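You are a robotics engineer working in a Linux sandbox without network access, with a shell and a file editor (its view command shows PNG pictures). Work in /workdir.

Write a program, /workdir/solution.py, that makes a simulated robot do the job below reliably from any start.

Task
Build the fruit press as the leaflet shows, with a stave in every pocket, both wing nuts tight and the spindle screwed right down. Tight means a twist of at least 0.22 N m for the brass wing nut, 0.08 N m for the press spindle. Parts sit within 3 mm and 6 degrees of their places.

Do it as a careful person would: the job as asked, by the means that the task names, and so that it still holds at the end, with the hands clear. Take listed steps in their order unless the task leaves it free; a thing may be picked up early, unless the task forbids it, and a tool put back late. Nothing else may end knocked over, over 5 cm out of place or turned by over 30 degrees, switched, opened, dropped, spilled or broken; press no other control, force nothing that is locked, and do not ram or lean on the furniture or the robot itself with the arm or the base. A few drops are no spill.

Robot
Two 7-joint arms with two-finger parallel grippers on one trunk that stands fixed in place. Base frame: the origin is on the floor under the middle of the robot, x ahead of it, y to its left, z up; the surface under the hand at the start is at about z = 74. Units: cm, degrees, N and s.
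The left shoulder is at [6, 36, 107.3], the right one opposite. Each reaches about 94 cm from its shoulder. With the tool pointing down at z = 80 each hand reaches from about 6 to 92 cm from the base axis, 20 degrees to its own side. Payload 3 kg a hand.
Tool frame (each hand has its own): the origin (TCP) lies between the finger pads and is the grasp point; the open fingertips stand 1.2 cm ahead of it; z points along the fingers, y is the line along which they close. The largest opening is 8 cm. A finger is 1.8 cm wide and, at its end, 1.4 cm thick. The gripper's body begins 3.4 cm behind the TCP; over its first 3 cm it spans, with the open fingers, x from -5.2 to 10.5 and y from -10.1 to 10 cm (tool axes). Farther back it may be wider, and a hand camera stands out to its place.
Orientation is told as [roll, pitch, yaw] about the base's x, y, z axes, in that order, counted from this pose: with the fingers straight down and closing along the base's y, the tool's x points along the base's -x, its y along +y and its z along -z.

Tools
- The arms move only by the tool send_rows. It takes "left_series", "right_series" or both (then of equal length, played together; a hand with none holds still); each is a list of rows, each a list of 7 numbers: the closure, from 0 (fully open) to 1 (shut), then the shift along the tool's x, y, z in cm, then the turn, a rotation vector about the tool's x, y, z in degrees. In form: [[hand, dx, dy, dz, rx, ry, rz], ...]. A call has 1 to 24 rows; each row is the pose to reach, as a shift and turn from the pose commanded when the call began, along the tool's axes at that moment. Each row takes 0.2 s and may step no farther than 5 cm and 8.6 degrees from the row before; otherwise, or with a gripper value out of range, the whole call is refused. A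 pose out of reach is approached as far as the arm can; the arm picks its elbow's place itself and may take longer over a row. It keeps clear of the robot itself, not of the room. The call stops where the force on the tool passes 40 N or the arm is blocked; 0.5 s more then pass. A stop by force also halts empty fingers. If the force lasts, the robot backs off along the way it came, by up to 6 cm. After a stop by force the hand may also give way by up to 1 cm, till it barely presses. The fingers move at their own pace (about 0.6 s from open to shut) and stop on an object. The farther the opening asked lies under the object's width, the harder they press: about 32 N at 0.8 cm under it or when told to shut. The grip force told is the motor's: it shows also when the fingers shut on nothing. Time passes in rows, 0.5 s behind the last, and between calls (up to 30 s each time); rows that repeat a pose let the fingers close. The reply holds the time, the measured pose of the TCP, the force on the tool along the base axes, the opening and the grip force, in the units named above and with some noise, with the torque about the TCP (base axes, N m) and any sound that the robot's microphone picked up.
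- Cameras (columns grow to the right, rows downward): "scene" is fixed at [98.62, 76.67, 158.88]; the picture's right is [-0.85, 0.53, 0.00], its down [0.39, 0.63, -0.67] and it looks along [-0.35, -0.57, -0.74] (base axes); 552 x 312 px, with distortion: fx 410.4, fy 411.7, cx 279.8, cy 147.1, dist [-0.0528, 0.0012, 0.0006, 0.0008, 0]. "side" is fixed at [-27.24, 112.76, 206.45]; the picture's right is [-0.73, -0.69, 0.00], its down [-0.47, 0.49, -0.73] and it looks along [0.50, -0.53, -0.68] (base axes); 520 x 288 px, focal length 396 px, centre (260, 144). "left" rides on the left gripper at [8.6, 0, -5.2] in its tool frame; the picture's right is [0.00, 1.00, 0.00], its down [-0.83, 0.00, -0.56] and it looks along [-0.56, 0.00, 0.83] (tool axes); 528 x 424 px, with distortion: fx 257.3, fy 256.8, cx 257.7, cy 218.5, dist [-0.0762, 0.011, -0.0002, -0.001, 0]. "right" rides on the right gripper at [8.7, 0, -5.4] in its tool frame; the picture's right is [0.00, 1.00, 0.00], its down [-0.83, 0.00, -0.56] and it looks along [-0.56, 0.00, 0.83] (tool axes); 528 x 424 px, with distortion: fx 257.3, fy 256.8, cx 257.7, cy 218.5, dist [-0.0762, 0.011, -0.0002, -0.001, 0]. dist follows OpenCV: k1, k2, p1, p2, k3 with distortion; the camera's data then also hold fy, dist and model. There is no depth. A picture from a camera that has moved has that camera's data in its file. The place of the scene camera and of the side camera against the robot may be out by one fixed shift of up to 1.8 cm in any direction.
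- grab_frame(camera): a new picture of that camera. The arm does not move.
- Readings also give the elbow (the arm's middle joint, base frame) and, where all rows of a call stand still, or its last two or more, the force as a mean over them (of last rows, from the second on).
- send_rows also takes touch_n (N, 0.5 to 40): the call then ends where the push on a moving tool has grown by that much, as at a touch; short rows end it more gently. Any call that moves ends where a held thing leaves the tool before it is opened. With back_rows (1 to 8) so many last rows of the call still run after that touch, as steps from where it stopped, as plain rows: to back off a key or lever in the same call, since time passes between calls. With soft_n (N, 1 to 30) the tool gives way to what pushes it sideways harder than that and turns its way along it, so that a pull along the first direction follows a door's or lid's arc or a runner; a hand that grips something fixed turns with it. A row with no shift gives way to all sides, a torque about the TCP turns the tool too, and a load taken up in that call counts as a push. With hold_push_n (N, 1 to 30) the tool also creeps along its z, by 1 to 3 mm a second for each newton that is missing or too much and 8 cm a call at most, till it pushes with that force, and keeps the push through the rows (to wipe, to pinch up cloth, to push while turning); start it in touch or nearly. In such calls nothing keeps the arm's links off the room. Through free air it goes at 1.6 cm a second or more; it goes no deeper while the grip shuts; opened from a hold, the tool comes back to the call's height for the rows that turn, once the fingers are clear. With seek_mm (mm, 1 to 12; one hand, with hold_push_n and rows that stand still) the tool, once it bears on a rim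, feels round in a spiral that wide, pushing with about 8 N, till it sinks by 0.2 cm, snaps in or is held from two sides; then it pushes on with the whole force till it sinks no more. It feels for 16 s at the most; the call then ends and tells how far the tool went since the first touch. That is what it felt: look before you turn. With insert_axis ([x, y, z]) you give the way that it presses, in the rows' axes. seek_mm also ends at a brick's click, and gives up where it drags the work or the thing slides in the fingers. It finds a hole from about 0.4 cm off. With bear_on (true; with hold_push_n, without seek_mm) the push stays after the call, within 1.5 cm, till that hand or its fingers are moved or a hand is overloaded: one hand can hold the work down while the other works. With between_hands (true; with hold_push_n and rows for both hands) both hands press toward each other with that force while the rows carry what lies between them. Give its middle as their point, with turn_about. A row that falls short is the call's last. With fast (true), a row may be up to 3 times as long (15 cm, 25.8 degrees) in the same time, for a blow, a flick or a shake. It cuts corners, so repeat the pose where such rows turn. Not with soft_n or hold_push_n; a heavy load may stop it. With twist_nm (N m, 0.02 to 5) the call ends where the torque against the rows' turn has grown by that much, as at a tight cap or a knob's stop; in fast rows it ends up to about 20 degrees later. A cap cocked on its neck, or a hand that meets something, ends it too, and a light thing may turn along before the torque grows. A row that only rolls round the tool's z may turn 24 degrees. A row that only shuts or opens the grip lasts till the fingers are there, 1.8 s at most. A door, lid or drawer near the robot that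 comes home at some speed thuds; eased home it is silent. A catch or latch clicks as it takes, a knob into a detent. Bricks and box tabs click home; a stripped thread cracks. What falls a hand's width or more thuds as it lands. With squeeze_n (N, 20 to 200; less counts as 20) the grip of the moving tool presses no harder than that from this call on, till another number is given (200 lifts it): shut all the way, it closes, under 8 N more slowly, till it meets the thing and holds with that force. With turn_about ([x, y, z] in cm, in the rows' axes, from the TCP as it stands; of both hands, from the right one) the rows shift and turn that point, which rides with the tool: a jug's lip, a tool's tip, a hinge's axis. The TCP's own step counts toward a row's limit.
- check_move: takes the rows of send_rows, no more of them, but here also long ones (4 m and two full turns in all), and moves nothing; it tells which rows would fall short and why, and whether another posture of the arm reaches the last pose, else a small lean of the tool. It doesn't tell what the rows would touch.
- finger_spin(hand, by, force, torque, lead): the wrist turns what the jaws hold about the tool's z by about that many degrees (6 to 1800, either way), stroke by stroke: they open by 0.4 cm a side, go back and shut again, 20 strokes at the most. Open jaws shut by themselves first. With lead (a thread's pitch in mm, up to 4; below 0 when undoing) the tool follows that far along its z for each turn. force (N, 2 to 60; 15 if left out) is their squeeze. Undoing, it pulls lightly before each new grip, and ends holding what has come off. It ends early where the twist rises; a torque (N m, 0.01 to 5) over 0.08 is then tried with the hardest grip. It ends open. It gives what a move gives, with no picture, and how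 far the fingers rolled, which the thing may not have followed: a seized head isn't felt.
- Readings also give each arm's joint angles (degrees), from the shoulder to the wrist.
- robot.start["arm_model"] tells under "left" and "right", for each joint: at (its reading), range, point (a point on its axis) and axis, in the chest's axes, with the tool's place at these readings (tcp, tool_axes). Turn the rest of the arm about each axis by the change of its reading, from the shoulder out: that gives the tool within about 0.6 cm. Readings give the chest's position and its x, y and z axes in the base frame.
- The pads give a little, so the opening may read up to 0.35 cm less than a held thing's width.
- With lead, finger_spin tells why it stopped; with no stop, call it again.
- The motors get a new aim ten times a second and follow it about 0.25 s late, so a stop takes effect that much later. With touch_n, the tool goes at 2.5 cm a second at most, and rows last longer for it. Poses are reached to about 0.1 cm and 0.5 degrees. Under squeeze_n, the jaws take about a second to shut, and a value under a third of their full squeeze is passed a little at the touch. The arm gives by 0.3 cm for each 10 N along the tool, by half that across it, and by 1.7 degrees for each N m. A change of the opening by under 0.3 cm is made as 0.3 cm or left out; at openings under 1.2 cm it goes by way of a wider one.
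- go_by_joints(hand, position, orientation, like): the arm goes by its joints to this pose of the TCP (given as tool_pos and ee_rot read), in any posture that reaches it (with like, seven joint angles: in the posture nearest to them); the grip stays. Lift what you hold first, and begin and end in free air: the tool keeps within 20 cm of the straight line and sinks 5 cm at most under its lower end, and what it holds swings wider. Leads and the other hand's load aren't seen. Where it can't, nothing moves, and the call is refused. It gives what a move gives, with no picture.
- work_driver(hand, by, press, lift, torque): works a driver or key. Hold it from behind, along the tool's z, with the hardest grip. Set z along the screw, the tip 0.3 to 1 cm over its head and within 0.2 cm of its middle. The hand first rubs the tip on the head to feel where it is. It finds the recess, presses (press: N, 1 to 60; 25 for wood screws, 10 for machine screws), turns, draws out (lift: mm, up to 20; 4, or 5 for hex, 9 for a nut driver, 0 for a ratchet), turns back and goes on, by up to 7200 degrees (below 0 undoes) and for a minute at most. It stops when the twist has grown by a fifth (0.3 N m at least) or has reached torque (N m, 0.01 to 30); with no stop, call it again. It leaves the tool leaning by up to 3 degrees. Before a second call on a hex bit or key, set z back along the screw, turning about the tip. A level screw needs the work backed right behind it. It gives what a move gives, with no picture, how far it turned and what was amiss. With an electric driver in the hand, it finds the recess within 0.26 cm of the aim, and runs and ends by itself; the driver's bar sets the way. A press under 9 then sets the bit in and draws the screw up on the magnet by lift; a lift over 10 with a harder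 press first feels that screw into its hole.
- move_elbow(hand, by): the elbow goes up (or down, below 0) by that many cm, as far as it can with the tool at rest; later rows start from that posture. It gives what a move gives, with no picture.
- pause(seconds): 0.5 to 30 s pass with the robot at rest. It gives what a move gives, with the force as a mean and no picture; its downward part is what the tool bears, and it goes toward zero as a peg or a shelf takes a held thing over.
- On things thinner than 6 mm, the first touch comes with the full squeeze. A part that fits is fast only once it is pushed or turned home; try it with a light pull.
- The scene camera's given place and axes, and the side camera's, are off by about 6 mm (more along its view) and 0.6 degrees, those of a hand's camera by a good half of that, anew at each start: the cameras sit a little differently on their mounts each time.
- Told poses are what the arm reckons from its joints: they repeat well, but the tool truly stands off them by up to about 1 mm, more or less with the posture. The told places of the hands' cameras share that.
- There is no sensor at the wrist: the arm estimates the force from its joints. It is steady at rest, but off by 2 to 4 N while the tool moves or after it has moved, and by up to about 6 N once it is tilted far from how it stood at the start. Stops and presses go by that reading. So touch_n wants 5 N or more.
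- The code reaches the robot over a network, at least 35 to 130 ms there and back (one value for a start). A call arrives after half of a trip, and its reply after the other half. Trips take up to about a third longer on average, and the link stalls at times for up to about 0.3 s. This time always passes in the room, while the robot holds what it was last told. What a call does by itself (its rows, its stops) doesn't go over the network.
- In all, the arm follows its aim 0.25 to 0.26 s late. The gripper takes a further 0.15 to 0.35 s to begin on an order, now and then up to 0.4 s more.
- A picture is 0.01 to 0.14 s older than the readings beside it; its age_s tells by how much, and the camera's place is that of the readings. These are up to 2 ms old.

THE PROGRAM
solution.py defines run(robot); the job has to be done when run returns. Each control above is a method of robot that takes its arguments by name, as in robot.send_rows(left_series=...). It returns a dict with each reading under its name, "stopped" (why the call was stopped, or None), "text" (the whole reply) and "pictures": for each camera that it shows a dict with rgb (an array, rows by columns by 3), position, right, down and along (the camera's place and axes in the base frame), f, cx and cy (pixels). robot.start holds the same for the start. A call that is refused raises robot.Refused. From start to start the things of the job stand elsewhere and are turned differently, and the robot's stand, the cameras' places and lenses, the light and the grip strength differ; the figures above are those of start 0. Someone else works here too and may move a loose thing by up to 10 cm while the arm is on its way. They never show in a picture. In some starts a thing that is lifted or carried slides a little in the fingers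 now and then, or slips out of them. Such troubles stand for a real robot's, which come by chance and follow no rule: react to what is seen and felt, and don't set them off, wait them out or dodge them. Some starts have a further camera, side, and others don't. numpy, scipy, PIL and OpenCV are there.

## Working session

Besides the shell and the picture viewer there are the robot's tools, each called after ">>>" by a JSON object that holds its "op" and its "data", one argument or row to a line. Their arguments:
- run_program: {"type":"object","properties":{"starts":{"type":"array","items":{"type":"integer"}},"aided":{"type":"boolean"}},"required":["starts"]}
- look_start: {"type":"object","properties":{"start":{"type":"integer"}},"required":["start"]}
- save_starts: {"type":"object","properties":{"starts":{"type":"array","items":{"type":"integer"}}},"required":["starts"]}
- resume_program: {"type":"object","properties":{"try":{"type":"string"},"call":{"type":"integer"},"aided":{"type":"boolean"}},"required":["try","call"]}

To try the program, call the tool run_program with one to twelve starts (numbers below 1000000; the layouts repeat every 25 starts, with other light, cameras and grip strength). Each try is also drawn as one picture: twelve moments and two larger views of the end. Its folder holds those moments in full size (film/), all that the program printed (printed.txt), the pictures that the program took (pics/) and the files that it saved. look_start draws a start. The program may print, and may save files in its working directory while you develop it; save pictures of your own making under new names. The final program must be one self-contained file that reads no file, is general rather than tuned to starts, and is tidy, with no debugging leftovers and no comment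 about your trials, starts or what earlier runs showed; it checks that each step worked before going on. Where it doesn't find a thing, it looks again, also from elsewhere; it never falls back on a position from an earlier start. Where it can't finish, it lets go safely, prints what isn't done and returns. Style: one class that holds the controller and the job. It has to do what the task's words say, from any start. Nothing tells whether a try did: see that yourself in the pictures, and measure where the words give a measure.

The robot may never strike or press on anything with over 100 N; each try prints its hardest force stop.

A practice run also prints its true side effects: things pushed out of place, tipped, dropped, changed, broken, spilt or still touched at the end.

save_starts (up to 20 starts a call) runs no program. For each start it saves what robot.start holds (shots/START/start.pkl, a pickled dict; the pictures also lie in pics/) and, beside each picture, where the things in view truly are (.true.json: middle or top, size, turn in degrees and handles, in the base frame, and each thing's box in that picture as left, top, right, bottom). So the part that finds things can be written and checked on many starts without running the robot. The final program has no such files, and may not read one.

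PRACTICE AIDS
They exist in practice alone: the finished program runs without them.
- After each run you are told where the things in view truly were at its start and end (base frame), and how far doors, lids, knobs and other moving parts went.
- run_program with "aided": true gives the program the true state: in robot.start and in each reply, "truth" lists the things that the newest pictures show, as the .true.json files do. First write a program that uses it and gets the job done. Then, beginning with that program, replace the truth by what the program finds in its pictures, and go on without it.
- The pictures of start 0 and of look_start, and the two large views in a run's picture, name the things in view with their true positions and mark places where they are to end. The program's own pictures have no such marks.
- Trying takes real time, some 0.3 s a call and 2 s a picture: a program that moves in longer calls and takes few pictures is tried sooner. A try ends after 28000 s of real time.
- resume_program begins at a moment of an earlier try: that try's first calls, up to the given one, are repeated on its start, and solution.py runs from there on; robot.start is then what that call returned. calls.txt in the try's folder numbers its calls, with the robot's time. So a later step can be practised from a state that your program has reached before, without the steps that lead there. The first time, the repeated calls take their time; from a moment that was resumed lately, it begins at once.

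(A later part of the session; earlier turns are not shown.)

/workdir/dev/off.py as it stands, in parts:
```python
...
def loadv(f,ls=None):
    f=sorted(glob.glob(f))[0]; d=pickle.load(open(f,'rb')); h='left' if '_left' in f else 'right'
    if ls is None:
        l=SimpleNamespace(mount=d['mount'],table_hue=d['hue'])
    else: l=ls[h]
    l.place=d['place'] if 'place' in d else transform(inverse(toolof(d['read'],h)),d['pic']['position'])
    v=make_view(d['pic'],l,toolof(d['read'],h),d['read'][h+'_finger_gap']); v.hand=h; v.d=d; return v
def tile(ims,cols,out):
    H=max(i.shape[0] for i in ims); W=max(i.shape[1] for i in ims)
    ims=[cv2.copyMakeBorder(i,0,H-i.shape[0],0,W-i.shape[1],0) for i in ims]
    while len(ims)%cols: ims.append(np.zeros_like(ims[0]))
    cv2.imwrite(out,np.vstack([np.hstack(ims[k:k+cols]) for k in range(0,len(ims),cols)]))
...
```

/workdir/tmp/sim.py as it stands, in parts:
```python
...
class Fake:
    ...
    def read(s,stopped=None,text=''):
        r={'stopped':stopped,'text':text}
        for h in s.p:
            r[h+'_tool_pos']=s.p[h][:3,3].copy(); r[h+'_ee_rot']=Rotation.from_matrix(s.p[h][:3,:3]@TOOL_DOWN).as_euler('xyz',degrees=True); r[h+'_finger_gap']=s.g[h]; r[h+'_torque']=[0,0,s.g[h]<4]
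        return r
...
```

>>> {"op": "run_program", "data": {
  "starts": [150,156,160,161,162,163,164,165,166,167,168,169],
  "aided": true
}}

```text
start 150: the program ran to its end; ended at 1463 s after 857 calls; force stops 0; side effects: none; picture: runs/065_start150/film.png
truly, at the start (base frame, cm): press pan middle [67.7, 14.6, 81.7], turned -173.0 degrees; drain plate middle [89.2, 35.7, 75.3], turned 173.0 degrees; beech stave middle [49.4, 49.0, 79.0], turned -86.0 degrees; beech stave middle [49.8, 43.6, 79.0], turned -86.0 degrees; beech stave middle [50.1, 38.2, 79.0], turned -86.0 degrees; beech stave middle [50.5, 32.8, 79.0], turned -86.0 degrees; beech stave middle [54.4, 49.3, 79.0], turned -86.0 degrees; beech stave middle [54.7, 43.9, 79.0], turned -86.0 degrees; beech stave middle [55.1, 38.5, 79.0], turned -86.0 degrees; beech stave middle [55.5, 33.1, 79.0], turned -86.0 degrees; beech stave middle [59.4, 49.6, 79.0], turned -86.0 degrees; beech stave middle [59.7, 44.3, 79.0], turned -86.0 degrees; beech stave middle [60.1, 38.9, 79.0], turned -86.0 degrees; beech stave middle [60.5, 33.5, 79.0], turned -86.0 degrees; red hoop middle [72.5, -11.7, 74.8], turned -95.0 degrees; pressure plate middle [71.2, 47.6, 76.7], turned -87.0 degrees
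truly, at the end (base frame, cm): press pan middle [58.7, 14.4, 81.7], turned 151.0 degrees; drain plate middle [58.1, 13.4, 78.3], turned -52.0 degrees; beech stave middle [54.4, 17.0, 81.5], turned -134.0 degrees; beech stave middle [56.7, 18.4, 81.5], turned 16.0 degrees; beech stave middle [59.4, 18.4, 81.5], turned -14.0 degrees; beech stave middle [61.8, 17.1, 81.5], turned -44.0 degrees; beech stave middle [63.1, 14.8, 81.5], turned -74.0 degrees; beech stave middle [63.2, 12.1, 81.5], turned -104.0 degrees; beech stave middle [61.9, 9.8, 81.5], turned -134.0 degrees; beech stave middle [59.5, 8.3, 81.5], turned 16.0 degrees; beech stave middle [56.9, 8.3, 81.5], turned -14.0 degrees; beech stave middle [54.5, 9.6, 81.5], turned -44.0 degrees; beech stave middle [53.1, 12.0, 81.5], turned -74.0 degrees; beech stave middle [53.0, 14.7, 81.5], turned -104.0 degrees; red hoop middle [58.2, 13.3, 85.5], turned -29.0 degrees; pressure plate middle [58.1, 13.4, 82.3], turned -130.0 degrees
HOOP built off 0.1 z 85.4 tilt 0
HOOP knocked off 0.1 z 85.5 tilt 0
HOOP after True off 0.1 z 85.5 tilt 0
Trouble: the drain slipped out of the fingers.
The press is built.

start 156: the program ran to its end; ended at 1585 s after 970 calls; force stops 0; side effects: none; picture: runs/065_start156/film.png
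truly, at the start (base frame, cm): press pan middle [73.1, 3.0, 81.7], turned -173.0 degrees; drain plate middle [92.8, 23.5, 75.3], turned 108.0 degrees; beech stave middle [60.5, 43.3, 79.0], turned -99.0 degrees; beech stave middle [59.7, 38.0, 79.0], turned -99.0 degrees; beech stave middle [58.9, 32.7, 79.0], turned -99.0 degrees; beech stave middle [58.1, 27.3, 79.0], turned -99.0 degrees; beech stave middle [65.5, 42.6, 79.0], turned -99.0 degrees; beech stave middle [64.7, 37.2, 79.0], turned -99.0 degrees; beech stave middle [63.9, 31.9, 79.0], turned -99.0 degrees; beech stave middle [63.1, 26.6, 79.0], turned -99.0 degrees; beech stave middle [70.4, 41.8, 79.0], turned -99.0 degrees; beech stave middle [69.6, 36.5, 79.0], turned -99.0 degrees; beech stave middle [68.8, 31.2, 79.0], turned -99.0 degrees; beech stave middle [68.0, 25.8, 79.0], turned -99.0 degrees; red hoop middle [88.0, -27.2, 74.8], turned 41.0 degrees; pressure plate middle [89.3, 49.0, 76.7], turned -32.0 degrees
truly, at the end (base frame, cm): press pan middle [65.7, 6.7, 81.7], turned 135.0 degrees; drain plate middle [64.9, 5.8, 78.3], turned 108.0 degrees; beech stave middle [62.2, 10.3, 81.5], turned -150.0 degrees; beech stave middle [64.9, 11.1, 81.5], turned 0.0 degrees; beech stave middle [67.5, 10.3, 81.5], turned -30.0 degrees; beech stave middle [69.4, 8.4, 81.5], turned -60.0 degrees; beech stave middle [70.1, 5.8, 81.5], turned -90.0 degrees; beech stave middle [69.4, 3.2, 81.5], turned -120.0 degrees; beech stave middle [67.6, 1.3, 81.5], turned -150.0 degrees; beech stave middle [64.9, 0.6, 81.5], turned 0.0 degrees; beech stave middle [62.3, 1.3, 81.5], turned -30.0 degrees; beech stave middle [60.4, 3.2, 81.5], turned -60.0 degrees; beech stave middle [59.6, 5.8, 81.5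], turned -90.0 degrees; beech stave middle [60.4, 8.4, 81.5], turned -120.0 degrees; red hoop middle [65.0, 5.9, 85.5], turned 136.0 degrees; pressure plate middle [64.9, 5.8, 82.3], turned 29.0 degrees
HOOP built off 0.16 z 85.4 tilt 0
HOOP knocked off 0.16 z 85.5 tilt 0
HOOP after True off 0.16 z 85.5 tilt 0
The press is built.

start 160: the program ran to its end; ended at 1496 s after 893 calls; force stops 0; side effects: none; picture: runs/065_start160/film.png
truly, at the start (base frame, cm): press pan middle [80.3, 1.7, 81.7], turned -106.0 degrees; drain plate middle [83.2, 35.5, 75.3], turned -53.0 degrees; beech stave middle [59.6, 45.6, 79.0], turned -80.0 degrees; beech stave middle [60.5, 40.3, 79.0], turned -80.0 degrees; beech stave middle [61.5, 35.0, 79.0], turned -80.0 degrees; beech stave middle [62.4, 29.7, 79.0], turned -80.0 degrees; beech stave middle [64.5, 46.5, 79.0], turned -80.0 degrees; beech stave middle [65.4, 41.2, 79.0], turned -80.0 degrees; beech stave middle [66.4, 35.9, 79.0], turned -80.0 degrees; beech stave middle [67.3, 30.6, 79.0], turned -80.0 degrees; beech stave middle [69.4, 47.4, 79.0], turned -80.0 degrees; beech stave middle [70.4, 42.1, 79.0], turned -80.0 degrees; beech stave middle [71.3, 36.7, 79.0], turned -80.0 degrees; beech stave middle [72.2, 31.4, 79.0], turned -80.0 degrees; red hoop middle [84.8, -23.9, 74.8], turned -89.0 degrees; pressure plate middle [88.6, 50.1, 76.7], turned 11.0 degrees
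truly, at the end (base frame, cm): press pan middle [63.9, 4.0, 81.7], turned -61.0 degrees; drain plate middle [64.9, 4.5, 78.3], turned -9.0 degrees; beech stave middle [66.3, -0.6, 81.5], turned 14.0 degrees; beech stave middle [63.5, -0.5, 81.5], turned -16.0 degrees; beech stave middle [61.2, 1.0, 81.5], turned -46.0 degrees; beech stave middle [59.9, 3.3, 81.5], turned -76.0 degrees; beech stave middle [59.9, 6.0, 81.5], turned -106.0 degrees; beech stave middle [61.3, 8.3, 81.5], turned -136.0 degrees; beech stave middle [63.7, 9.6, 81.5], turned 14.0 degrees; beech stave middle [66.4, 9.6, 81.5], turned -16.0 degrees; beech stave middle [68.7, 8.2, 81.5], turned -46.0 degrees; beech stave middle [70.1, 5.8, 81.5], turned -76.0 degrees; beech stave middle [70.0, 3.1, 81.5], turned -106.0 degrees; beech stave middle [68.6, 0.7, 81.5], turned -136.0 degrees; red hoop middle [65.1, 4.6, 85.5], turned -61.0 degrees; pressure plate middle [65.0, 4.4, 82.3], turned 69.0 degrees
HOOP built off 0.17 z 85.4 tilt 0
HOOP knocked off 0.15 z 85.5 tilt 0
HOOP after True off 0.15 z 85.5 tilt 0
Trouble: the stave 4 slipped out of the fingers.
The press is built.

start 161: the program ran to its end; ended at 1527 s after 862 calls; force stops 0; side effects: none; picture: runs/065_start161/film.png
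truly, at the start (base frame, cm): press pan middle [79.6, 11.2, 81.7], turned 3.0 degrees; drain plate middle [92.3, 35.0, 75.3], turned -69.0 degrees; beech stave middle [64.7, 44.2, 79.0], turned -82.0 degrees; beech stave middle [65.5, 38.9, 79.0], turned -82.0 degrees; beech stave middle [66.2, 33.5, 79.0], turned -82.0 degrees; beech stave middle [66.9, 28.1, 79.0], turned -82.0 degrees; beech stave middle [69.7, 44.9, 79.0], turned -82.0 degrees; beech stave middle [70.4, 39.5, 79.0], turned -82.0 degrees; beech stave middle [71.1, 34.2, 79.0], turned -82.0 degrees; beech stave middle [71.9, 28.8, 79.0], turned -82.0 degrees; beech stave middle [74.6, 45.5, 79.0], turned -82.0 degrees; beech stave middle [75.4, 40.2, 79.0], turned -82.0 degrees; beech stave middle [76.1, 34.8, 79.0], turned -82.0 degrees; beech stave middle [76.8, 29.5, 79.0], turned -82.0 degrees; red hoop middle [91.2, -16.2, 74.8], turned -120.0 degrees; pressure plate middle [91.5, 60.5, 76.7], turned 133.0 degrees
truly, at the end (base frame, cm): press pan middle [68.1, 5.9, 81.7], turned -46.0 degrees; drain plate middle [69.0, 6.6, 78.3], turned 4.0 degrees; beech stave middle [71.5, 2.1, 81.5], turned -151.0 degrees; beech stave middle [68.8, 1.5, 81.5], turned -1.0 degrees; beech stave middle [66.3, 2.3, 81.5], turned -31.0 degrees; beech stave middle [64.4, 4.2, 81.5], turned -61.0 degrees; beech stave middle [63.7, 6.8, 81.5], turned -91.0 degrees; beech stave middle [66.4, 11.3, 81.5], turned -151.0 degrees; beech stave middle [69.1, 11.9, 81.5], turned -1.0 degrees; beech stave middle [71.7, 11.1, 81.5], turned -31.0 degrees; beech stave middle [73.6, 9.2, 81.5], turned -61.0 degrees; beech stave middle [74.2, 6.6, 81.5], turned -91.0 degrees; beech stave middle [73.4, 4.0, 81.5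], turned -121.0 degrees; red hoop middle [69.0, 6.8, 85.5], turned -46.0 degrees; pressure plate middle [69.0, 6.6, 82.3], turned 177.0 degrees; press crossbar middle [69.0, 6.7, 88.4], turned 134.0 degrees
HOOP built off 0.08 z 85.4 tilt 0
HOOP knocked off 0.08 z 85.5 tilt 0
HOOP after True off 0.08 z 85.5 tilt 0
The press is built.

start 162: the program ran to its end; ended at 1471 s after 895 calls; force stops 0; side effects: none; picture: runs/065_start162/film.png
truly, at the start (base frame, cm): press pan middle [72.3, 15.6, 81.7], turned 92.0 degrees; drain plate middle [89.1, 27.4, 75.3], turned 89.0 degrees; beech stave middle [60.3, 52.1, 79.0], turned -77.0 degrees; beech stave middle [61.5, 46.9, 79.0], turned -77.0 degrees; beech stave middle [62.7, 41.6, 79.0], turned -77.0 degrees; beech stave middle [63.8, 36.3, 79.0], turned -77.0 degrees; beech stave middle [65.1, 53.3, 79.0], turned -77.0 degrees; beech stave middle [66.3, 48.0, 79.0], turned -77.0 degrees; beech stave middle [67.5, 42.7, 79.0], turned -77.0 degrees; beech stave middle [68.7, 37.5, 79.0], turned -77.0 degrees; beech stave middle [70.0, 54.4, 79.0], turned -77.0 degrees; beech stave middle [71.2, 49.1, 79.0], turned -77.0 degrees; beech stave middle [72.4, 43.8, 79.0], turned -77.0 degrees; beech stave middle [73.6, 38.6, 79.0], turned -77.0 degrees; red hoop middle [80.6, -11.8, 74.8], turned 146.0 degrees; pressure plate middle [90.3, 49.9, 76.7], turned 36.0 degrees
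truly, at the end (base frame, cm): press pan middle [63.7, 14.0, 81.7], turned 131.0 degrees; drain plate middle [62.8, 13.2, 78.3], turned -170.0 degrees; beech stave middle [60.5, 18.0, 81.5], turned 26.0 degrees; beech stave middle [63.2, 18.5, 81.5], turned -4.0 degrees; beech stave middle [65.7, 17.6, 81.5], turned -35.0 degrees; beech stave middle [67.5, 15.5, 81.5], turned -64.0 degrees; beech stave middle [68.0, 12.9, 81.5], turned -94.0 degrees; beech stave middle [67.1, 10.3, 81.5], turned -124.0 degrees; beech stave middle [65.0, 8.5, 81.5], turned -154.0 degrees; beech stave middle [62.4, 8.0, 81.5], turned -4.0 degrees; beech stave middle [59.8, 8.9, 81.5], turned -35.0 degrees; beech stave middle [58.0, 10.9, 81.5], turned -64.0 degrees; beech stave middle [57.5, 13.7, 81.5], turned -94.0 degrees; beech stave middle [58.4, 16.2, 81.5], turned -124.0 degrees; red hoop middle [62.8, 13.3, 85.4], turned 131.0 degrees; pressure plate middle [62.8, 13.3, 82.3], turned 76.0 degrees
HOOP built off 0.09 z 85.4 tilt 0
HOOP knocked off 0.09 z 85.4 tilt 0
HOOP after True off 0.09 z 85.4 tilt 0
The press is built.

start 163: the program ran to its end; ended at 1499 s after 883 calls; force stops 0; side effects: none; picture: runs/065_start163/film.png
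truly, at the start (base frame, cm): press pan middle [65.4, 3.1, 81.7], turned 67.0 degrees; drain plate middle [86.2, -6.1, 75.3], turned 101.0 degrees; beech stave middle [62.0, 43.8, 79.0], turned -80.0 degrees; beech stave middle [63.0, 38.5, 79.0], turned -80.0 degrees; beech stave middle [63.9, 33.2, 79.0], turned -80.0 degrees; beech stave middle [64.8, 27.9, 79.0], turned -80.0 degrees; beech stave middle [66.9, 44.7, 79.0], turned -80.0 degrees; beech stave middle [67.9, 39.4, 79.0], turned -80.0 degrees; beech stave middle [68.8, 34.0, 79.0], turned -80.0 degrees; beech stave middle [69.8, 28.7, 79.0], turned -80.0 degrees; beech stave middle [71.9, 45.6, 79.0], turned -80.0 degrees; beech stave middle [72.8, 40.2, 79.0], turned -80.0 degrees; beech stave middle [73.7, 34.9, 79.0], turned -80.0 degrees; beech stave middle [74.7, 29.6, 79.0], turned -80.0 degrees; red hoop middle [83.4, -25.3, 74.8], turned 57.0 degrees; pressure plate middle [94.1, 38.0, 76.7], turned -101.0 degrees
truly, at the end (base frame, cm): press pan middle [59.5, 1.6, 81.7], turned 67.0 degrees; drain plate middle [58.3, 2.1, 78.3], turned -12.0 degrees; beech stave middle [61.6, 6.2, 81.5], turned -38.0 degrees; beech stave middle [63.3, 4.0, 81.5], turned -68.0 degrees; beech stave middle [63.6, 1.3, 81.5], turned -98.0 degrees; beech stave middle [62.5, -1.2, 81.5], turned -128.0 degrees; beech stave middle [60.4, -2.8, 81.5], turned -158.0 degrees; beech stave middle [57.7, -3.1, 81.5], turned -8.0 degrees; beech stave middle [55.2, -2.1, 81.5], turned -38.0 degrees; beech stave middle [53.6, 0.1, 81.5], turned -68.0 degrees; beech stave middle [53.2, 2.8, 81.5], turned -98.0 degrees; beech stave middle [54.3, 5.3, 81.5], turned -128.0 degrees; beech stave middle [59.1, 7.2, 81.5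], turned -8.0 degrees; red hoop middle [58.5, 2.1, 85.5], turned 67.0 degrees; pressure plate middle [58.4, 2.1, 82.3], turned -20.0 degrees; press crossbar middle [58.4, 2.1, 88.4], turned 67.0 degrees
HOOP built off 0.11 z 85.4 tilt 0
HOOP knocked off 0.11 z 85.5 tilt 0
HOOP after True off 0.11 z 85.5 tilt 0
Trouble: the drain slipped out of the fingers.
Trouble: the stave 1 slipped out of the fingers.
The press is built.

start 164: the program ran to its end; ended at 1565 s after 961 calls; force stops 0; side effects: none; picture: runs/065_start164/film.png
truly, at the start (base frame, cm): press pan middle [83.4, 5.1, 81.7], turned -100.0 degrees; drain plate middle [82.6, 31.9, 75.3], turned 42.0 degrees; beech stave middle [59.6, 44.9, 79.0], turned -96.0 degrees; beech stave middle [59.1, 39.5, 79.0], turned -96.0 degrees; beech stave middle [58.6, 34.1, 79.0], turned -96.0 degrees; beech stave middle [58.0, 28.7, 79.0], turned -96.0 degrees; beech stave middle [64.6, 44.4, 79.0], turned -96.0 degrees; beech stave middle [64.1, 39.0, 79.0], turned -96.0 degrees; beech stave middle [63.5, 33.6, 79.0], turned -96.0 degrees; beech stave middle [63.0, 28.2, 79.0], turned -96.0 degrees; beech stave middle [69.6, 43.9, 79.0], turned -96.0 degrees; beech stave middle [69.0, 38.5, 79.0], turned -96.0 degrees; beech stave middle [68.5, 33.1, 79.0], turned -96.0 degrees; beech stave middle [68.0, 27.8, 79.0], turned -96.0 degrees; red hoop middle [83.5, -19.2, 74.8], turned 80.0 degrees; pressure plate middle [90.0, 46.7, 76.7], turned -56.0 degrees
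truly, at the end (base frame, cm): press pan middle [65.3, 4.4, 81.7], turned -58.0 degrees; drain plate middle [66.4, 5.0, 78.3], turned -1.0 degrees; beech stave middle [67.8, 0.0, 81.5], turned -163.0 degrees; beech stave middle [65.1, -0.1, 81.5], turned -13.0 degrees; beech stave middle [62.7, 1.2, 81.5], turned -43.0 degrees; beech stave middle [61.3, 3.4, 81.5], turned -73.0 degrees; beech stave middle [61.2, 6.2, 81.5], turned -103.0 degrees; beech stave middle [62.5, 8.6, 81.5], turned -133.0 degrees; beech stave middle [64.8, 10.0, 81.5], turned 17.0 degrees; beech stave middle [67.5, 10.1, 81.5], turned -13.0 degrees; beech stave middle [69.9, 8.9, 81.5], turned -43.0 degrees; beech stave middle [71.3, 6.5, 81.5], turned -73.0 degrees; beech stave middle [71.4, 3.8, 81.5], turned -103.0 degrees; beech stave middle [70.1, 1.4, 81.5], turned -133.0 degrees; red hoop middle [66.3, 5.1, 85.4], turned 122.0 degrees; pressure plate middle [66.3, 5.0, 82.3], turned 6.0 degrees
HOOP built off 0.07 z 85.4 tilt 0
HOOP knocked off 0.07 z 85.4 tilt 0
HOOP after True off 0.07 z 85.4 tilt 0
The press is built.

start 165: the program ran to its end; ended at 1429 s after 867 calls; force stops 0; side effects: none; picture: runs/065_start165/film.png
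truly, at the start (base frame, cm): press pan middle [67.3, 8.0, 81.7], turned -19.0 degrees; drain plate middle [81.1, 27.9, 75.3], turned 109.0 degrees; beech stave middle [55.2, 43.4, 79.0], turned -80.0 degrees; beech stave middle [56.2, 38.1, 79.0], turned -80.0 degrees; beech stave middle [57.1, 32.8, 79.0], turned -80.0 degrees; beech stave middle [58.1, 27.5, 79.0], turned -80.0 degrees; beech stave middle [60.1, 44.3, 79.0], turned -80.0 degrees; beech stave middle [61.1, 39.0, 79.0], turned -80.0 degrees; beech stave middle [62.1, 33.7, 79.0], turned -80.0 degrees; beech stave middle [63.0, 28.4, 79.0], turned -80.0 degrees; beech stave middle [65.1, 45.2, 79.0], turned -80.0 degrees; beech stave middle [66.0, 39.9, 79.0], turned -80.0 degrees; beech stave middle [67.0, 34.6, 79.0], turned -80.0 degrees; beech stave middle [67.9, 29.3, 79.0], turned -80.0 degrees; red hoop middle [82.6, -26.5, 74.8], turned 100.0 degrees; pressure plate middle [82.3, 43.4, 76.7], turned -51.0 degrees
truly, at the end (base frame, cm): press pan middle [62.7, 6.6, 81.7], turned -43.0 degrees; drain plate middle [63.5, 7.4, 78.3], turned 65.0 degrees; beech stave middle [66.2, 3.0, 81.5], turned -149.0 degrees; beech stave middle [63.7, 2.2, 81.5], turned 2.0 degrees; beech stave middle [61.1, 2.9, 81.5], turned -28.0 degrees; beech stave middle [59.1, 4.7, 81.5], turned -58.0 degrees; beech stave middle [58.3, 7.3, 81.5], turned -88.0 degrees; beech stave middle [58.9, 9.9, 81.5], turned -118.0 degrees; beech stave middle [60.8, 11.9, 81.5], turned -149.0 degrees; beech stave middle [63.4, 12.7, 81.5], turned 2.0 degrees; beech stave middle [66.0, 12.1, 81.5], turned -28.0 degrees; beech stave middle [68.0, 10.2, 81.5], turned -58.0 degrees; beech stave middle [68.8, 7.6, 81.5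], turned -88.0 degrees; beech stave middle [68.1, 4.9, 81.5], turned -118.0 degrees; red hoop middle [63.6, 7.5, 85.5], turned 136.0 degrees; pressure plate middle [63.6, 7.5, 82.3], turned -80.0 degrees
HOOP built off 0.08 z 85.4 tilt 0
HOOP knocked off 0.08 z 85.5 tilt 0
HOOP after True off 0.08 z 85.5 tilt 0
The press is built.

start 166: the program ran to its end; ended at 1574 s after 1007 calls; force stops 0; side effects: none; picture: runs/065_start166/film.png
truly, at the start (base frame, cm): press pan middle [63.9, -3.8, 81.7], turned 122.0 degrees; drain plate middle [85.9, 3.7, 75.3], turned -42.0 degrees; beech stave middle [62.4, 35.1, 79.0], turned -89.0 degrees; beech stave middle [62.5, 29.7, 79.0], turned -89.0 degrees; beech stave middle [62.6, 24.3, 79.0], turned -89.0 degrees; beech stave middle [62.7, 18.9, 79.0], turned -89.0 degrees; beech stave middle [67.4, 35.2, 79.0], turned -89.0 degrees; beech stave middle [67.5, 29.8, 79.0], turned -89.0 degrees; beech stave middle [67.6, 24.4, 79.0], turned -89.0 degrees; beech stave middle [67.7, 19.0, 79.0], turned -89.0 degrees; beech stave middle [72.4, 35.3, 79.0], turned -89.0 degrees; beech stave middle [72.5, 29.9, 79.0], turned -89.0 degrees; beech stave middle [72.6, 24.5, 79.0], turned -89.0 degrees; beech stave middle [72.7, 19.1, 79.0], turned -89.0 degrees; red hoop middle [79.5, -32.9, 74.8], turned -79.0 degrees; pressure plate middle [85.2, 28.1, 76.7], turned 49.0 degrees
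truly, at the end (base frame, cm): press pan middle [63.9, -3.9, 81.7], turned 122.0 degrees; drain plate middle [62.8, -4.4, 78.3], turned 50.0 degrees; beech stave middle [61.4, 0.5, 81.5], turned -163.0 degrees; beech stave middle [64.1, 0.6, 81.5], turned -13.0 degrees; beech stave middle [66.5, -0.7, 81.5], turned -44.0 degrees; beech stave middle [67.9, -3.0, 81.5], turned -73.0 degrees; beech stave middle [68.0, -5.7, 81.5], turned -104.0 degrees; beech stave middle [66.7, -8.1, 81.5], turned -133.0 degrees; beech stave middle [64.4, -9.5, 81.5], turned -163.0 degrees; beech stave middle [61.7, -9.6, 81.5], turned -13.0 degrees; beech stave middle [59.3, -8.3, 81.5], turned -43.0 degrees; beech stave middle [57.9, -6.0, 81.5], turned -73.0 degrees; beech stave middle [57.8, -3.3, 81.5], turned -103.0 degrees; beech stave middle [59.0, -0.9, 81.5], turned -133.0 degrees; red hoop middle [62.9, -4.5, 85.4], turned 121.0 degrees; pressure plate middle [62.9, -4.6, 82.3], turned 7.0 degrees
HOOP built off 0.04 z 85.4 tilt 0
HOOP knocked off 0.04 z 85.4 tilt 0
HOOP after True off 0.04 z 85.4 tilt 0
Trouble: the fingers missed the first nut.
The press is built.

start 167: the program ran to its end; ended at 1381 s after 818 calls; force stops 0; side effects: none; picture: runs/065_start167/film.png
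truly, at the start (base frame, cm): press pan middle [74.6, 12.9, 81.7], turned 172.0 degrees; drain plate middle [83.5, 32.6, 75.3], turned 130.0 degrees; beech stave middle [54.6, 49.1, 79.0], turned -94.0 degrees; beech stave middle [54.2, 43.7, 79.0], turned -94.0 degrees; beech stave middle [53.8, 38.3, 79.0], turned -94.0 degrees; beech stave middle [53.3, 32.9, 79.0], turned -94.0 degrees; beech stave middle [59.6, 48.7, 79.0], turned -94.0 degrees; beech stave middle [59.2, 43.3, 79.0], turned -94.0 degrees; beech stave middle [58.7, 37.9, 79.0], turned -94.0 degrees; beech stave middle [58.3, 32.6, 79.0], turned -94.0 degrees; beech stave middle [64.6, 48.3, 79.0], turned -94.0 degrees; beech stave middle [64.2, 42.9, 79.0], turned -94.0 degrees; beech stave middle [63.7, 37.5, 79.0], turned -94.0 degrees; beech stave middle [63.3, 32.2, 79.0], turned -94.0 degrees; red hoop middle [74.9, -14.6, 74.8], turned -53.0 degrees; pressure plate middle [80.9, 46.5, 76.7], turned -76.0 degrees
truly, at the end (base frame, cm): press pan middle [65.5, 10.3, 81.7], turned 134.0 degrees; drain plate middle [64.7, 9.4, 78.3], turned 98.0 degrees; beech stave middle [62.1, 14.0, 81.5], turned -151.0 degrees; beech stave middle [64.7, 14.7, 81.5], turned -1.0 degrees; beech stave middle [67.3, 14.0, 81.5], turned -31.0 degrees; beech stave middle [69.2, 12.0, 81.5], turned -61.0 degrees; beech stave middle [69.9, 9.4, 81.5], turned -91.0 degrees; beech stave middle [69.1, 6.8, 81.5], turned -121.0 degrees; beech stave middle [67.2, 4.9, 81.5], turned -151.0 degrees; beech stave middle [64.6, 4.2, 81.5], turned -1.0 degrees; beech stave middle [62.0, 5.0, 81.5], turned -31.0 degrees; beech stave middle [60.1, 7.0, 81.5], turned -61.0 degrees; beech stave middle [59.4, 9.6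, 81.5], turned -91.0 degrees; beech stave middle [60.1, 12.1, 81.5], turned -120.0 degrees; red hoop middle [64.8, 9.5, 85.4], turned 134.0 degrees; pressure plate middle [64.7, 9.4, 82.3], turned -136.0 degrees
HOOP built off 0.17 z 85.4 tilt 0
HOOP knocked off 0.17 z 85.4 tilt 0
HOOP after True off 0.17 z 85.4 tilt 0
The press is built.

start 168: the program ran to its end; ended at 1877 s after 1185 calls; force stops 0; side effects: none; picture: runs/065_start168/film.png
truly, at the start (base frame, cm): press pan middle [68.0, -4.0, 81.7], turned 67.0 degrees; drain plate middle [83.8, 18.5, 75.3], turned 91.0 degrees; beech stave middle [59.5, 37.6, 79.0], turned -84.0 degrees; beech stave middle [60.0, 32.2, 79.0], turned -84.0 degrees; beech stave middle [60.6, 26.8, 79.0], turned -84.0 degrees; beech stave middle [61.1, 21.5, 79.0], turned -84.0 degrees; beech stave middle [64.4, 38.1, 79.0], turned -84.0 degrees; beech stave middle [65.0, 32.7, 79.0], turned -84.0 degrees; beech stave middle [65.6, 27.3, 79.0], turned -84.0 degrees; beech stave middle [66.1, 22.0, 79.0], turned -84.0 degrees; beech stave middle [69.4, 38.6, 79.0], turned -84.0 degrees; beech stave middle [70.0, 33.2, 79.0], turned -84.0 degrees; beech stave middle [70.5, 27.9, 79.0], turned -84.0 degrees; beech stave middle [71.1, 22.5, 79.0], turned -84.0 degrees; red hoop middle [84.7, -30.1, 74.8], turned -172.0 degrees; pressure plate middle [88.4, 36.0, 76.7], turned -3.0 degrees
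truly, at the end (base frame, cm): press pan middle [63.5, -1.4, 81.7], turned 82.0 degrees; drain plate middle [62.3, -1.3, 78.3], turned 68.0 degrees; beech stave middle [64.3, 3.6, 81.5], turned -23.0 degrees; beech stave middle [66.5, 1.9, 81.5], turned -53.0 degrees; beech stave middle [67.4, -0.6, 81.5], turned -83.0 degrees; beech stave middle [67.2, -3.2, 81.5], turned -113.0 degrees; beech stave middle [65.5, -5.4, 81.5], turned -143.0 degrees; beech stave middle [62.9, -6.4, 81.5], turned 7.0 degrees; beech stave middle [60.3, -6.0, 81.5], turned -23.0 degrees; beech stave middle [58.1, -4.4, 81.5], turned -53.0 degrees; beech stave middle [57.1, -1.9, 81.5], turned -83.0 degrees; beech stave middle [57.5, 0.9, 81.5], turned -113.0 degrees; beech stave middle [59.1, 3.0, 81.5], turned -143.0 degrees; beech stave middle [61.7, 4.0, 81.5], turned 7.0 degrees; red hoop middle [62.2, -1.3, 85.5], turned 83.0 degrees; pressure plate middle [62.4, -1.2, 82.3], turned -71.0 degrees
HOOP built off 0.03 z 85.4 tilt 0
HOOP knocked off 0.13 z 85.5 tilt 0
HOOP after True off 0.13 z 85.5 tilt 0
Trouble: the spindle does not go into the pan.
Trouble: the spindle does not go into the pan.
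Trouble: the spindle does not go into the pan.
The press is built.

start 169: the program ran to its end; ended at 1188 s after 741 calls; force stops 0; side effects: none; picture: runs/065_start169/film.png
truly, at the start (base frame, cm): press pan middle [77.2, 8.5, 81.7], turned 1.0 degrees; drain plate middle [79.1, 26.4, 75.3], turned 113.0 degrees; beech stave middle [55.1, 40.0, 79.0], turned -94.0 degrees; beech stave middle [54.7, 34.7, 79.0], turned -94.0 degrees; beech stave middle [54.3, 29.3, 79.0], turned -94.0 degrees; beech stave middle [53.9, 23.9, 79.0], turned -94.0 degrees; beech stave middle [60.0, 39.7, 79.0], turned -94.0 degrees; beech stave middle [59.7, 34.3, 79.0], turned -94.0 degrees; beech stave middle [59.3, 28.9, 79.0], turned -94.0 degrees; beech stave middle [58.9, 23.5, 79.0], turned -94.0 degrees; beech stave middle [65.0, 39.3, 79.0], turned -94.0 degrees; beech stave middle [64.6, 33.9, 79.0], turned -94.0 degrees; beech stave middle [64.3, 28.6, 79.0], turned -94.0 degrees; beech stave middle [63.9, 23.2, 79.0], turned -94.0 degrees; red hoop middle [90.8, -29.4, 74.8], turned 92.0 degrees; pressure plate middle [74.1, 45.1, 76.7], turned 99.0 degrees
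truly, at the end (base frame, cm): press pan middle [62.5, 4.8, 81.7], turned -30.0 degrees; drain plate middle [63.1, 5.8, 78.3], turned 99.0 degrees; beech stave middle [66.8, 2.2, 81.5], turned -135.0 degrees; beech stave middle [64.5, 0.8, 81.5], turned 15.0 degrees; beech stave middle [61.8, 0.8, 81.5], turned -15.0 degrees; beech stave middle [59.5, 2.1, 81.5], turned -44.0 degrees; beech stave middle [58.0, 4.4, 81.5], turned -75.0 degrees; beech stave middle [58.0, 7.1, 81.5], turned -105.0 degrees; beech stave middle [59.4, 9.5, 81.5], turned -135.0 degrees; beech stave middle [61.7, 10.9, 81.5], turned -165.0 degrees; beech stave middle [64.5, 10.9, 81.5], turned -15.0 degrees; beech stave middle [66.8, 9.5, 81.5], turned -45.0 degrees; beech stave middle [68.2, 7.2, 81.5], turned -75.0 degrees; beech stave middle [68.2, 4.5, 81.5], turned -105.0 degrees; red hoop middle [76.2, -54.8, 75.4], turned -4.0 degrees; pressure plate middle [74.1, 45.1, 76.7], turned 99.0 degrees
HOOP built off 61.92 z 75.4 tilt 5
HOOP knocked off 62.04 z 75.4 tilt 5
HOOP after False off 62.04 z 75.4 tilt 5
Trouble: the hoop is not where it was seen.
Trouble: the hoop slipped out of the fingers.
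Trouble: the hoop is not where it was seen.
Trouble: the hoop is not where it was seen.
Trouble: the hoop is not where it was seen.
Trouble: the hoop is not where it was seen.
Trouble: the hoop is not where it was seen.
Trouble: the hoop is not where it was seen.
Trouble: the hoop is not where it was seen.
Not done: hoop, plate, beam, first nut, second nut, spindle.
Trouble: the hoop is not seen on the staves.
Trouble: the hoop is not seen on the staves.
Trouble: the hoop is not seen on the staves.
Trouble: the hoop is not seen on the staves.
Trouble: the hoop is not seen on the staves.
Trouble: the hoop is not seen on the staves.
Trouble: the hoop is not seen on the staves.
Trouble: the hoop is not seen on the staves.
Trouble: the hoop is not seen on the staves.
```

```bash
cd /workdir && L=runs/065_start169/log.txt; n=$(grep -n "fit_part ('hoop'" $L | cut -d: -f1); sed -n "$n,+48p" $L | cut -c1-200; echo; L=runs/065_start168/log.txt;  n=$(grep -n "fasten ('spindle'" $L | cut -d: -f1); sed -n "$n,+400p" $L | grep -v "fit share" | cut -c1-190 | head -50
```

```text
===== fit_part ('hoop',) c 401 t 648.0 v 73
     v74 fit share 0.00 moved [0. 0. 0.] [0. 0. 0.] 
     v74 fit share 0.00 moved [0. 0. 0.] [0. 0. 0.] 
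     v74 fit share 0.07 moved [3.23 0.36 0.  ] [ 0.    0.   24.39] 
Trouble: the hoop is not where it was seen.
     v77 fit share 0.88 moved [0.05 0.14 0.  ] [0.   0.   1.63] 
     v77 fit share 0.88 moved [0.05 0.14 0.  ] [0.   0.   1.63] 
     v77 fit share 0.88 moved [0.05 0.14 0.  ] [0.   0.   1.64] 
     v78 fit share 0.51 moved [-0.01  0.04  0.  ] [0.   0.   0.79] 
     v78 fit share 0.51 moved [0.03 0.06 0.  ] [0.   0.   0.94] 
     v78 fit share 0.51 moved [0.03 0.06 0.  ] [0.   0.   0.94] 
    lower left 0.03 err [-0.06 -0.02] [ 0.19  0.01 -0.14] c424 t690.1 r [  89.01  -30.65   75.63 -177.73   22.  ] F[-1.2, -0.6, 0.9] M[0.17, 0.0, 0.14] gap 3.82
    grip 1.99
  took hoop cost 2.3 at [ 96.92 -30.3   74.     2.42   0.  ] c429 t695.2 r [  89.03  -30.67   78.58 -177.33   21.7 ] F[-0.3, -0.7, -3.1] M[0.28, 0.09, 0.03] gap 1.99
      !! 431 send_rows ['stopped in row 4 (right hand): the held thing left the tool; the commanded pose is now the measured one']
Trouble: the hoop slipped out of the fingers.
     v81 fit share 0.57 moved [ 0.04 -0.11  0.  ] [0.   0.   0.25] 
     v81 fit share 0.39 moved [-0.13 -0.21  0.  ] [0.   0.   1.78] 
     v81 fit share 0.38 moved [-0.14 -0.21  0.  ] [0.   0.   1.81] 
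     v82 fit share 0.41 moved [-0.39  0.02  0.  ] [0.   0.   2.74] 
     v82 fit share 0.41 moved [-0.39  0.02  0.  ] [0.   0.   2.77] 
     v82 fit share 0.41 moved [-0.39  0.02  0.  ] [0.   0.   2.78] 
Trouble: the hoop is not where it was seen.
     v85 fit share 0.39 moved [ 0.1  -0.09  0.  ] [0.   0.   1.65] 
     v85 fit share 0.39 moved [ 0.1 -0.1  0. ] [0.   0.   1.64] 
     v85 fit share 0.39 moved [ 0.11 -0.1   0.  ] [0.  0.  1.6] 
     v86 fit share 0.11 moved [-0.16  0.01  0.  ] [0.   0.   2.92] 
     v86 fit share 0.11 moved [-0.35  0.28  0.  ] [0.   0.   2.94] 
     v86 fit share 0.12 moved [-0.96  1.17  0.  ] [0.   0.   2.28] 
     v87 fit share 0.08 moved [-0.09 -0.21  0.  ] [ 0.    0.   -1.16] 
     v87 fit share 0.08 moved [-0.31 -0.36  0.  ] [ 0.    0.   -1.12] 
     v87 fit share 0.10 moved [ 0.06 -0.23  0.  ] [ 0.    0.   -2.59] 
     v92 fit share 0.56 moved [-0.02  0.31  0.  ] [0.   0.   0.27] 
     v92 fit share 0.48 moved [-0.09  0.28  0.  ] [0.   0.   1.09] 
     v92 fit share 0.46 moved [-0.09  0.28  0.  ] [0.   0.   1.12] 
     v93 fit share 0.41 moved [-0.34 -0.    0.  ] [0.   0.   2.53] 
     v93 fit share 0.40 moved [-0.35  0.01  0.  ] [0.   0.   2.64] 
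     v93 fit share 0.40 moved [-0.35  0.01  0.  ] [0.   0.   2.64] 
Trouble: the hoop is not where it was seen.
     v96 fit share 0.38 moved [ 0.1  -0.03  0.  ] [0.   0.   1.62] 
     v96 fit share 0.39 moved [ 0.12 -0.03  0.  ] [0.   0.   1.43] 
     v96 fit share 0.39 moved [ 0.13 -0.03  0.  ] [0.   0.   1.37] 
     v97 fit share 0.11 moved [-0.34  0.1   0.  ] [0.   0.   3.76] 
     v97 fit share 0.13 moved [-0.53  0.28  0.  ] [0.   0.   4.18] 
     v97 fit share 0.12 moved [-1.1   1.15  0.  ] [0. 0. 3.] 
     v98 fit share 0.08 moved [-0.22 -0.21  0.  ] [ 0.    0.   -0.71] 
     v98 fit share 0.08 moved [-0.21 -0.38  0.  ] [ 0.    0.   -0.25] 
     v98 fit share 0.08 moved [-0.34 -0.36  0.  ] [0.  0.  0.6] 
     v103 fit share 0.56 moved [-0.03  0.34  0.  ] [0.   0.   0.19] 

===== fasten ('spindle',) c 676 t 1117.3 v 86
    pan True [ 62.26  -1.24  74.   -97.81   0.  ]
    lower left -0.01 err [ 0.07 -0.  ] [ 0.12 -0.07  0.05] c685 t1132.7 r [ 56.06 -28.36  75.62  13.     0.14] F[-1.9, -0.5, 2.4] M[0.32, -0.1, 0.13] gap 3.85
    grip 2.3
  took spindle cost 1.5 at [  51.7   -29.34   75.19 -257.05   90.  ] c689 t1140.5 r [ 63.98 -37.36  78.66  13.     0.32] F[-0.1, 0.1, -1.3] M[0.02, -0.06, 0.1] gap 2.3
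    lower left 0.82 err [-0.02  0.03] [-0.19 -0.12  0.02] c691 t1146.1 r [ 68.53 -46.13  75.6   57.9    0.1 ] F[-1.9, -2.3, 0.0] M[0.26, -0.09, 0.02] gap 2.3 stop
    lower left -0.04 err [-0.03  0.06] [ 0.04  0.07 -0.02] c699 t1157.5 r [ 68.58 -45.78  76.13  59.94  40.  ] F[-1.0, 0.8, 2.8] M[0.24, 0.02, 0.0] gap 4.36
    grip 2.3
  took spindle cost 1.7 at [  66.28  -49.86   75.19 -210.04   90.  ] c702 t1161.5 r [ 68.64 -45.85  79.14  59.94  40.  ] F[-1.4, 0.5, 0.9] M[0.22, -0.04, -0.03] gap 2.3
    hold [2.94 0.06 3.71] [-31.53  30.7  -85.53]
    lower left 1.23 err [ 0.07 -0.07] [-0.22  0.04  0.04] c710 t1176.3 r [  62.43   -1.38   92.56 -217.48   39.7 ] F[1.1, -3.3, 1.8] M[0.31, 0.1, 0.06] gap 2.3 stop
    hold [3.01 0.07 3.6 ] [-31.89  31.28 -85.7 ]
    lower left 1.28 err [ 0.11 -0.1 ] [-0.09  0.34 -0.28] c720 t1189.3 r [  62.42   -1.34   92.58 -218.03   40.6 ] F[1.5, -0.3, 3.0] M[-0.11, 0.09, 0.24] gap 2.3 stop
    hold [3.06 0.05 3.56] [-32.09  31.7  -85.93]
    lower left 1.45 err [0.04 0.04] [-0.01 -0.32 -0.05] c727 t1199.7 r [  62.24   -1.3    92.75 -218.02   40.5 ] F[2.9, -0.7, 1.5] M[0.05, 0.15, 0.22] gap 2.3 stop
    hold [3.09 0.04 3.51] [-32.25  32.02 -86.08]
    lower left 1.56 err [-0.02 -0.1 ] [ 0.   -0.32 -0.35] c735 t1210.4 r [  62.34   -1.18   92.84 -218.5    40.8 ] F[0.4, -2.3, 2.4] M[0.03, -0.12, 0.11] gap 2.3 stop
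    hold [3.1  0.05 3.5 ] [-32.35  31.97 -85.72]
    lower left 1.25 err [ 0.04 -0.09] [ 0.04 -0.05 -0.31] c743 t1221.2 r [  62.41   -1.38   92.53 -218.16   41.1 ] F[0.5, -1.1, 4.2] M[0.04, 0.01, 0.13] gap 2.3 stop
    hold [3.08 0.05 3.53] [-32.17  31.93 -85.93]
    lower left 1.47 err [ 0.08 -0.  ] [-0.11  0.14  0.35] c750 t1231.4 r [  62.24   -1.12   92.76 -217.63   41.  ] F[0.6, -4.0, 1.5] M[0.35, 0.05, 0.01] gap 2.3 stop
    hold [3.14 0.06 3.42] [-32.61  32.16 -85.41]
    lower left 1.35 err [0.12 0.  ] [0.11 0.01 0.04] c759 t1243.2 r [  62.36   -1.37   92.59 -217.6    41.5 ] F[0.9, -1.2, 4.1] M[0.02, -0.03, 0.07] gap 2.3 stop
    hold [3.11 0.04 3.5 ] [-32.41  31.99 -85.35]
    lower left 1.58 err [ 0.05 -0.14] [-0.36  0.03 -0.03] c767 t1254.1 r [  62.27   -1.14   92.86 -217.57   41.  ] F[0.4, -3.3, 1.2] M[0.29, -0.03, 0.15] gap 2.3 stop
    hold [3.13 0.06 3.45] [-32.51  32.17 -85.41]
    lower left 1.58 err [ 0.18 -0.05] [ 0.2   0.14 -0.02] c774 t1264.0 r [  62.2    -1.25   92.84 -217.63   41.6 ] F[6.5, -0.5, -0.3] M[0.12, 0.08, 0.29] gap 2.3 stop
    hold [3.15 0.05 3.42] [-32.61  32.28 -85.4 ]
    lower left 2.63 err [-0.06  0.05] [0.01 0.25 0.09] c781 t1273.1 r [  62.36   -1.09   93.88 -217.53   41.7 ] F[-1.2, -2.8, 4.5] M[0.14, 0.05, -0.04] gap 2.3 stop
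    hold [3.13 0.05 3.44] [-32.54  32.2  -85.41]
    lower left 2.50 err [0.   0.08] [ 0.41 -0.2  -0.05] c789 t1282.6 r [  62.04   -1.33   93.76 -217.66   41.51] F[3.7, 0.9, 0.4] M[0.2, 0.28, 0.19] gap 2.3 stop
    hold [3.13 0.03 3.45] [-32.48  32.27 -85.58]
    lower left 2.73 err [-0.07 -0.  ] [0.11 0.05 0.04] c796 t1291.2 r [  62.34   -0.95   93.99 -217.7    41.5 ] F[1.8, -3.5, 1.0] M[0.1, 0.14, 0.05] gap 2.3 stop
    hold [3.14 0.03 3.45] [-32.44  32.48 -86.03]
    lower left 2.73 err [-0.01  0.04] [-0.09  0.51  0.08] c803 t1299.9 r [  62.46   -1.31   94.   -218.03   41.8 ] F[1.9, 0.3, 1.1] M[0.16, 0.33, 0.16] gap 2.3 stop
    hold [3.12 0.02 3.48] [-32.25  32.51 -86.5 ]
    lower left 1.61 err [ 0.07 -0.04] [ 0.15  0.12 -0.2 ] c810 t1309.4 r [  62.09   -1.03   92.89 -218.67   41.5 ] F[1.6, -1.3, 3.2] M[0.22, -0.12, 0.13] gap 2.3 stop
Trouble: the spindle does not go into the pan.
    hold [3.19 0.03 3.33] [-32.66  32.88 -86.34]
    lower left 1.51 err [ 0.06 -0.02] [ 0.15  0.1  -0.03] c817 t1319.8 r [  62.28   -1.1    92.72 -233.47   42.  ] F[1.4, -1.2, 1.1] M[0.12, 0.02, 0.13] gap 2.3 stop
    hold [3.19 0.03 3.35] [-32.65  32.86 -86.34]
    lower left 1.51 err [-0.02 -0.04] [0.17 0.11 0.07] c824 t1329.9 r [  62.2    -1.13   92.74 -233.37   42.  ] F[1.6, -1.1, 2.6] M[0.03, -0.13, 0.22] gap 2.3 stop
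    hold [3.19 0.03 3.35] [-32.63  32.82 -86.33]
    lower left 1.49 err [0.12 0.03] [ 0.15  0.03 -0.02] c831 t1340.0 r [  62.22   -1.15   92.71 -233.43   41.9 ] F[3.2, -0.7, 1.7] M[0.13, 0.24, 0.26] gap 2.3 stop
    hold [3.17 0.01 3.39] [-32.5   32.67 -86.34]
    lower left 1.75 err [-0.05 -0.01] [-0.3   0.1  -0.38] c838 t1349.9 r [  62.29   -1.04   92.99 -233.77   41.41] F[-0.2, -2.3, 1.2] M[0.02, -0.05, 0.07] gap 2.3 stop
    hold [3.16 0.01 3.4 ] [-32.45  32.59 -86.3 ]
    lower left 1.31 err [0.03 0.03] [-0.05  0.06 -0.02] c846 t1360.8 r [  62.34   -1.22   92.55 -233.37   41.5 ] F[3.1, -1.9, 3.6] M[0.21, 0.21, 0.19] gap 2.3 stop
    hold [3.14 0.02 3.45] [-32.31  32.41 -86.28]
    lower left 1.47 err [ 0.1  -0.08] [0.33 0.21 0.01] c854 t1371.6 r [  62.25   -1.12   92.73 -233.3    41.7 ] F[2.0, -3.2, 2.5] M[0.22, -0.02, 0.07] gap 2.3 stop
```

```bash
cd /workdir && L=runs/065_start168/log.txt;  n=$(grep -n "fasten ('spindle'" $L | cut -d: -f1); sed -n "$n,+30p" $L | cut -c1-190 | tail -22; sed -n "$n,+900p" $L | grep -v "fit share" | cut -c1-190 | grep -A14 "Trouble" | tail -15; ls runs/065_start168/v09[0-3]* runs/065_start169/v08[0-2]*; python3 - <<'EOF'
exec(open('/workdir/dev/off.py').read())
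ims=[]
for n in (91,92):
    v=loadv(f'runs/065_start168/v{n:03d}_*'); ims.append(cv2.resize(v.rgb[:,:,::-1].astype(np.uint8),None,fx=1.5,fy=1.5))
for n in (80,81):
    v=loadv(f'runs/065_start169/v{n:03d}_*'); ims.append(cv2.resize(v.rgb[:,:,::-1].astype(np.uint8),None,fx=1.5,fy=1.5))
tile(ims,2,'tmp/a.png')
EOF
```

```text
     v88 fit share 0.90 moved [-0.04 -0.01  0.01] [-0.3  -0.66  0.11] 
     v88 fit share 0.90 moved [-0.04 -0.01  0.01] [-0.3  -0.66  0.11] 
     v88 fit share 0.91 moved [-0.04 -0.01  0.01] [-9.03 -2.66  0.07] 
     v88 fit share 0.90 moved [-0.04 -0.01  0.01] [-9.03 -2.66  0.07] 
     v88 fit share 0.90 moved [-0.04 -0.01  0.01] [-9.04 -2.66  0.07] 
     v88 fit share 0.62 moved [ 0.02 -0.   -0.  ] [-9.67 -2.05 -4.83] 
     v88 fit share 0.59 moved [ 0.23  0.21 -0.02] [-25.73  -5.74 -13.97] 
     v88 fit share 0.75 moved [ 1.25  0.3  -0.01] [-5.16 -1.15  3.5 ] 
     v88 fit share 0.56 moved [0.23 0.08 0.01] [-3.16 -0.62 -2.21] 
     v88 fit share 0.57 moved [ 0.25  0.13 -0.03] [-14.59  -3.27 -11.93] 
     v88 fit share 0.69 moved [ 1.26  0.3  -0.01] [-3.88 -0.85 -2.91] 
     v88 fit share 0.75 moved [ 0.05 -0.02 -0.02] [-3.2  -0.61 -4.9 ] 
     v88 fit share 0.57 moved [ 0.23  0.08 -0.01] [ -4.09  -0.98 -10.62] 
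     v88 fit share 0.43 moved [ 0.88  0.18 -0.01] [-8.   -1.79 -5.72] 
    lower left -0.01 err [ 0.07 -0.  ] [ 0.12 -0.07  0.05] c685 t1132.7 r [ 56.06 -28.36  75.62  13.     0.14] F[-1.9, -0.5, 2.4] M[0.32, -0.1, 0.13] gap 3.85
    grip 2.3
  took spindle cost 1.5 at [  51.7   -29.34   75.19 -257.05   90.  ] c689 t1140.5 r [ 63.98 -37.36  78.66  13.     0.32] F[-0.1, 0.1, -1.3] M[0.02, -0.06, 0.1] gap 2.3
    lower left 0.82 err [-0.02  0.03] [-0.19 -0.12  0.02] c691 t1146.1 r [ 68.53 -46.13  75.6   57.9    0.1 ] F[-1.9, -2.3, 0.0] M[0.26, -0.09, 0.02] gap 2.3 stop
     v89 fit share 0.77 moved [-0.07  0.18 -0.02] [3.94 5.22 2.11] 
     v89 fit share 0.76 moved [-0.08  0.18 -0.03] [4.   5.27 2.14] 
     v89 fit share 0.76 moved [-0.09  0.18 -0.02] [3.81 4.9  2.03] 
     v89 fit share 0.78 moved [-0.07  0.18 -0.02] [-0.63 -2.02  2.12] 
Trouble: the spindle does not go into the pan.
    lower left 2.55 err [0.04 0.02] [0.46 0.5  0.05] c1027 t1594.6 r [ 68.64 -45.88  76.74  60.27  48.62] F[1.4, 1.8, 3.2] M[0.39, 0.03, -0.14] gap 2.3 stop
    pan True [ 62.24  -1.22  74.   -97.83   0.  ]
    lower left -0.02 err [ 0.05 -0.  ] [0.12 0.02 0.25] c1047 t1629.5 r [ 68.45 -46.39  76.15  64.04  39.9 ] F[1.3, -0.5, 2.7] M[0.44, 0.12, -0.2] gap 4.39
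    grip 2.3
  took spindle cost 1.6 at [  66.35  -50.56   75.19 -206.21   90.  ] c1050 t1632.8 r [ 68.35 -46.36  79.12  63.74  39.9 ] F[-0.5, 0.9, 2.4] M[0.39, -0.04, -0.1] gap 2.3
    hold [ 2.96 -0.07  3.78] [-38.5   40.02 -85.35]
    lower left -0.04 err [-0.02 -0.01] [ 0.07 -0.18  0.02] c1060 t1648.6 r [  62.85   -2.01   91.26 -233.89   50.03] F[3.6, -4.0, 1.0] M[0.22, 0.14, 0.2] gap 2.3
    lower left 0.34 err [-0.   -0.02] [ 0.07 -0.18  0.02] c1061 t1649.8 r [  62.87   -2.02   91.14 -233.89   50.03] F[4.5, -2.0, 2.5] M[0.11, -0.03, 0.28] gap 2.3 stop
    lower left -0.08 err [0.01 0.  ] [-0.1   0.17  0.09] c1070 t1666.1 r [62.27 -1.21 92.84 31.6   0.2 ] F[-0.7, 0.1, 1.2] M[0.1, -0.11, 0.1] gap 4.61
    grip 2.34
  took spindle cost 0.0 at [  62.24   -1.19   86.42 -148.49    0.  ] c1072 t1668.5 r [62.27 -1.2  92.89 31.6   0.1 ] F[-0.6, 0.27, 1.49] M[0.08, -0.12, 0.05] gap 2.34
    roll 65 -> -110 c1074 t1670.9 r [ 62.27  -1.18  92.85 -33.6    0.14] F[1.3, -0.9, 6.5] M[0.15, 0.26, 0.1] gap 2.34
    roll -180 -> 70 c1079 t1678.1 r [  62.26   -1.22   95.24 -212.9     0.14] F[-2.0, -0.4, 0.7] M[0.06, -0.25, -0.04] gap 4.54
    grip 2.34
runs/065_start168/v090_right.pkl
runs/065_start168/v091_right.pkl
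runs/065_start168/v092_right.pkl
runs/065_start168/v093_right.pkl
runs/065_start169/v080_right.pkl
runs/065_start169/v081_right.pkl
runs/065_start169/v082_right.pkl
```

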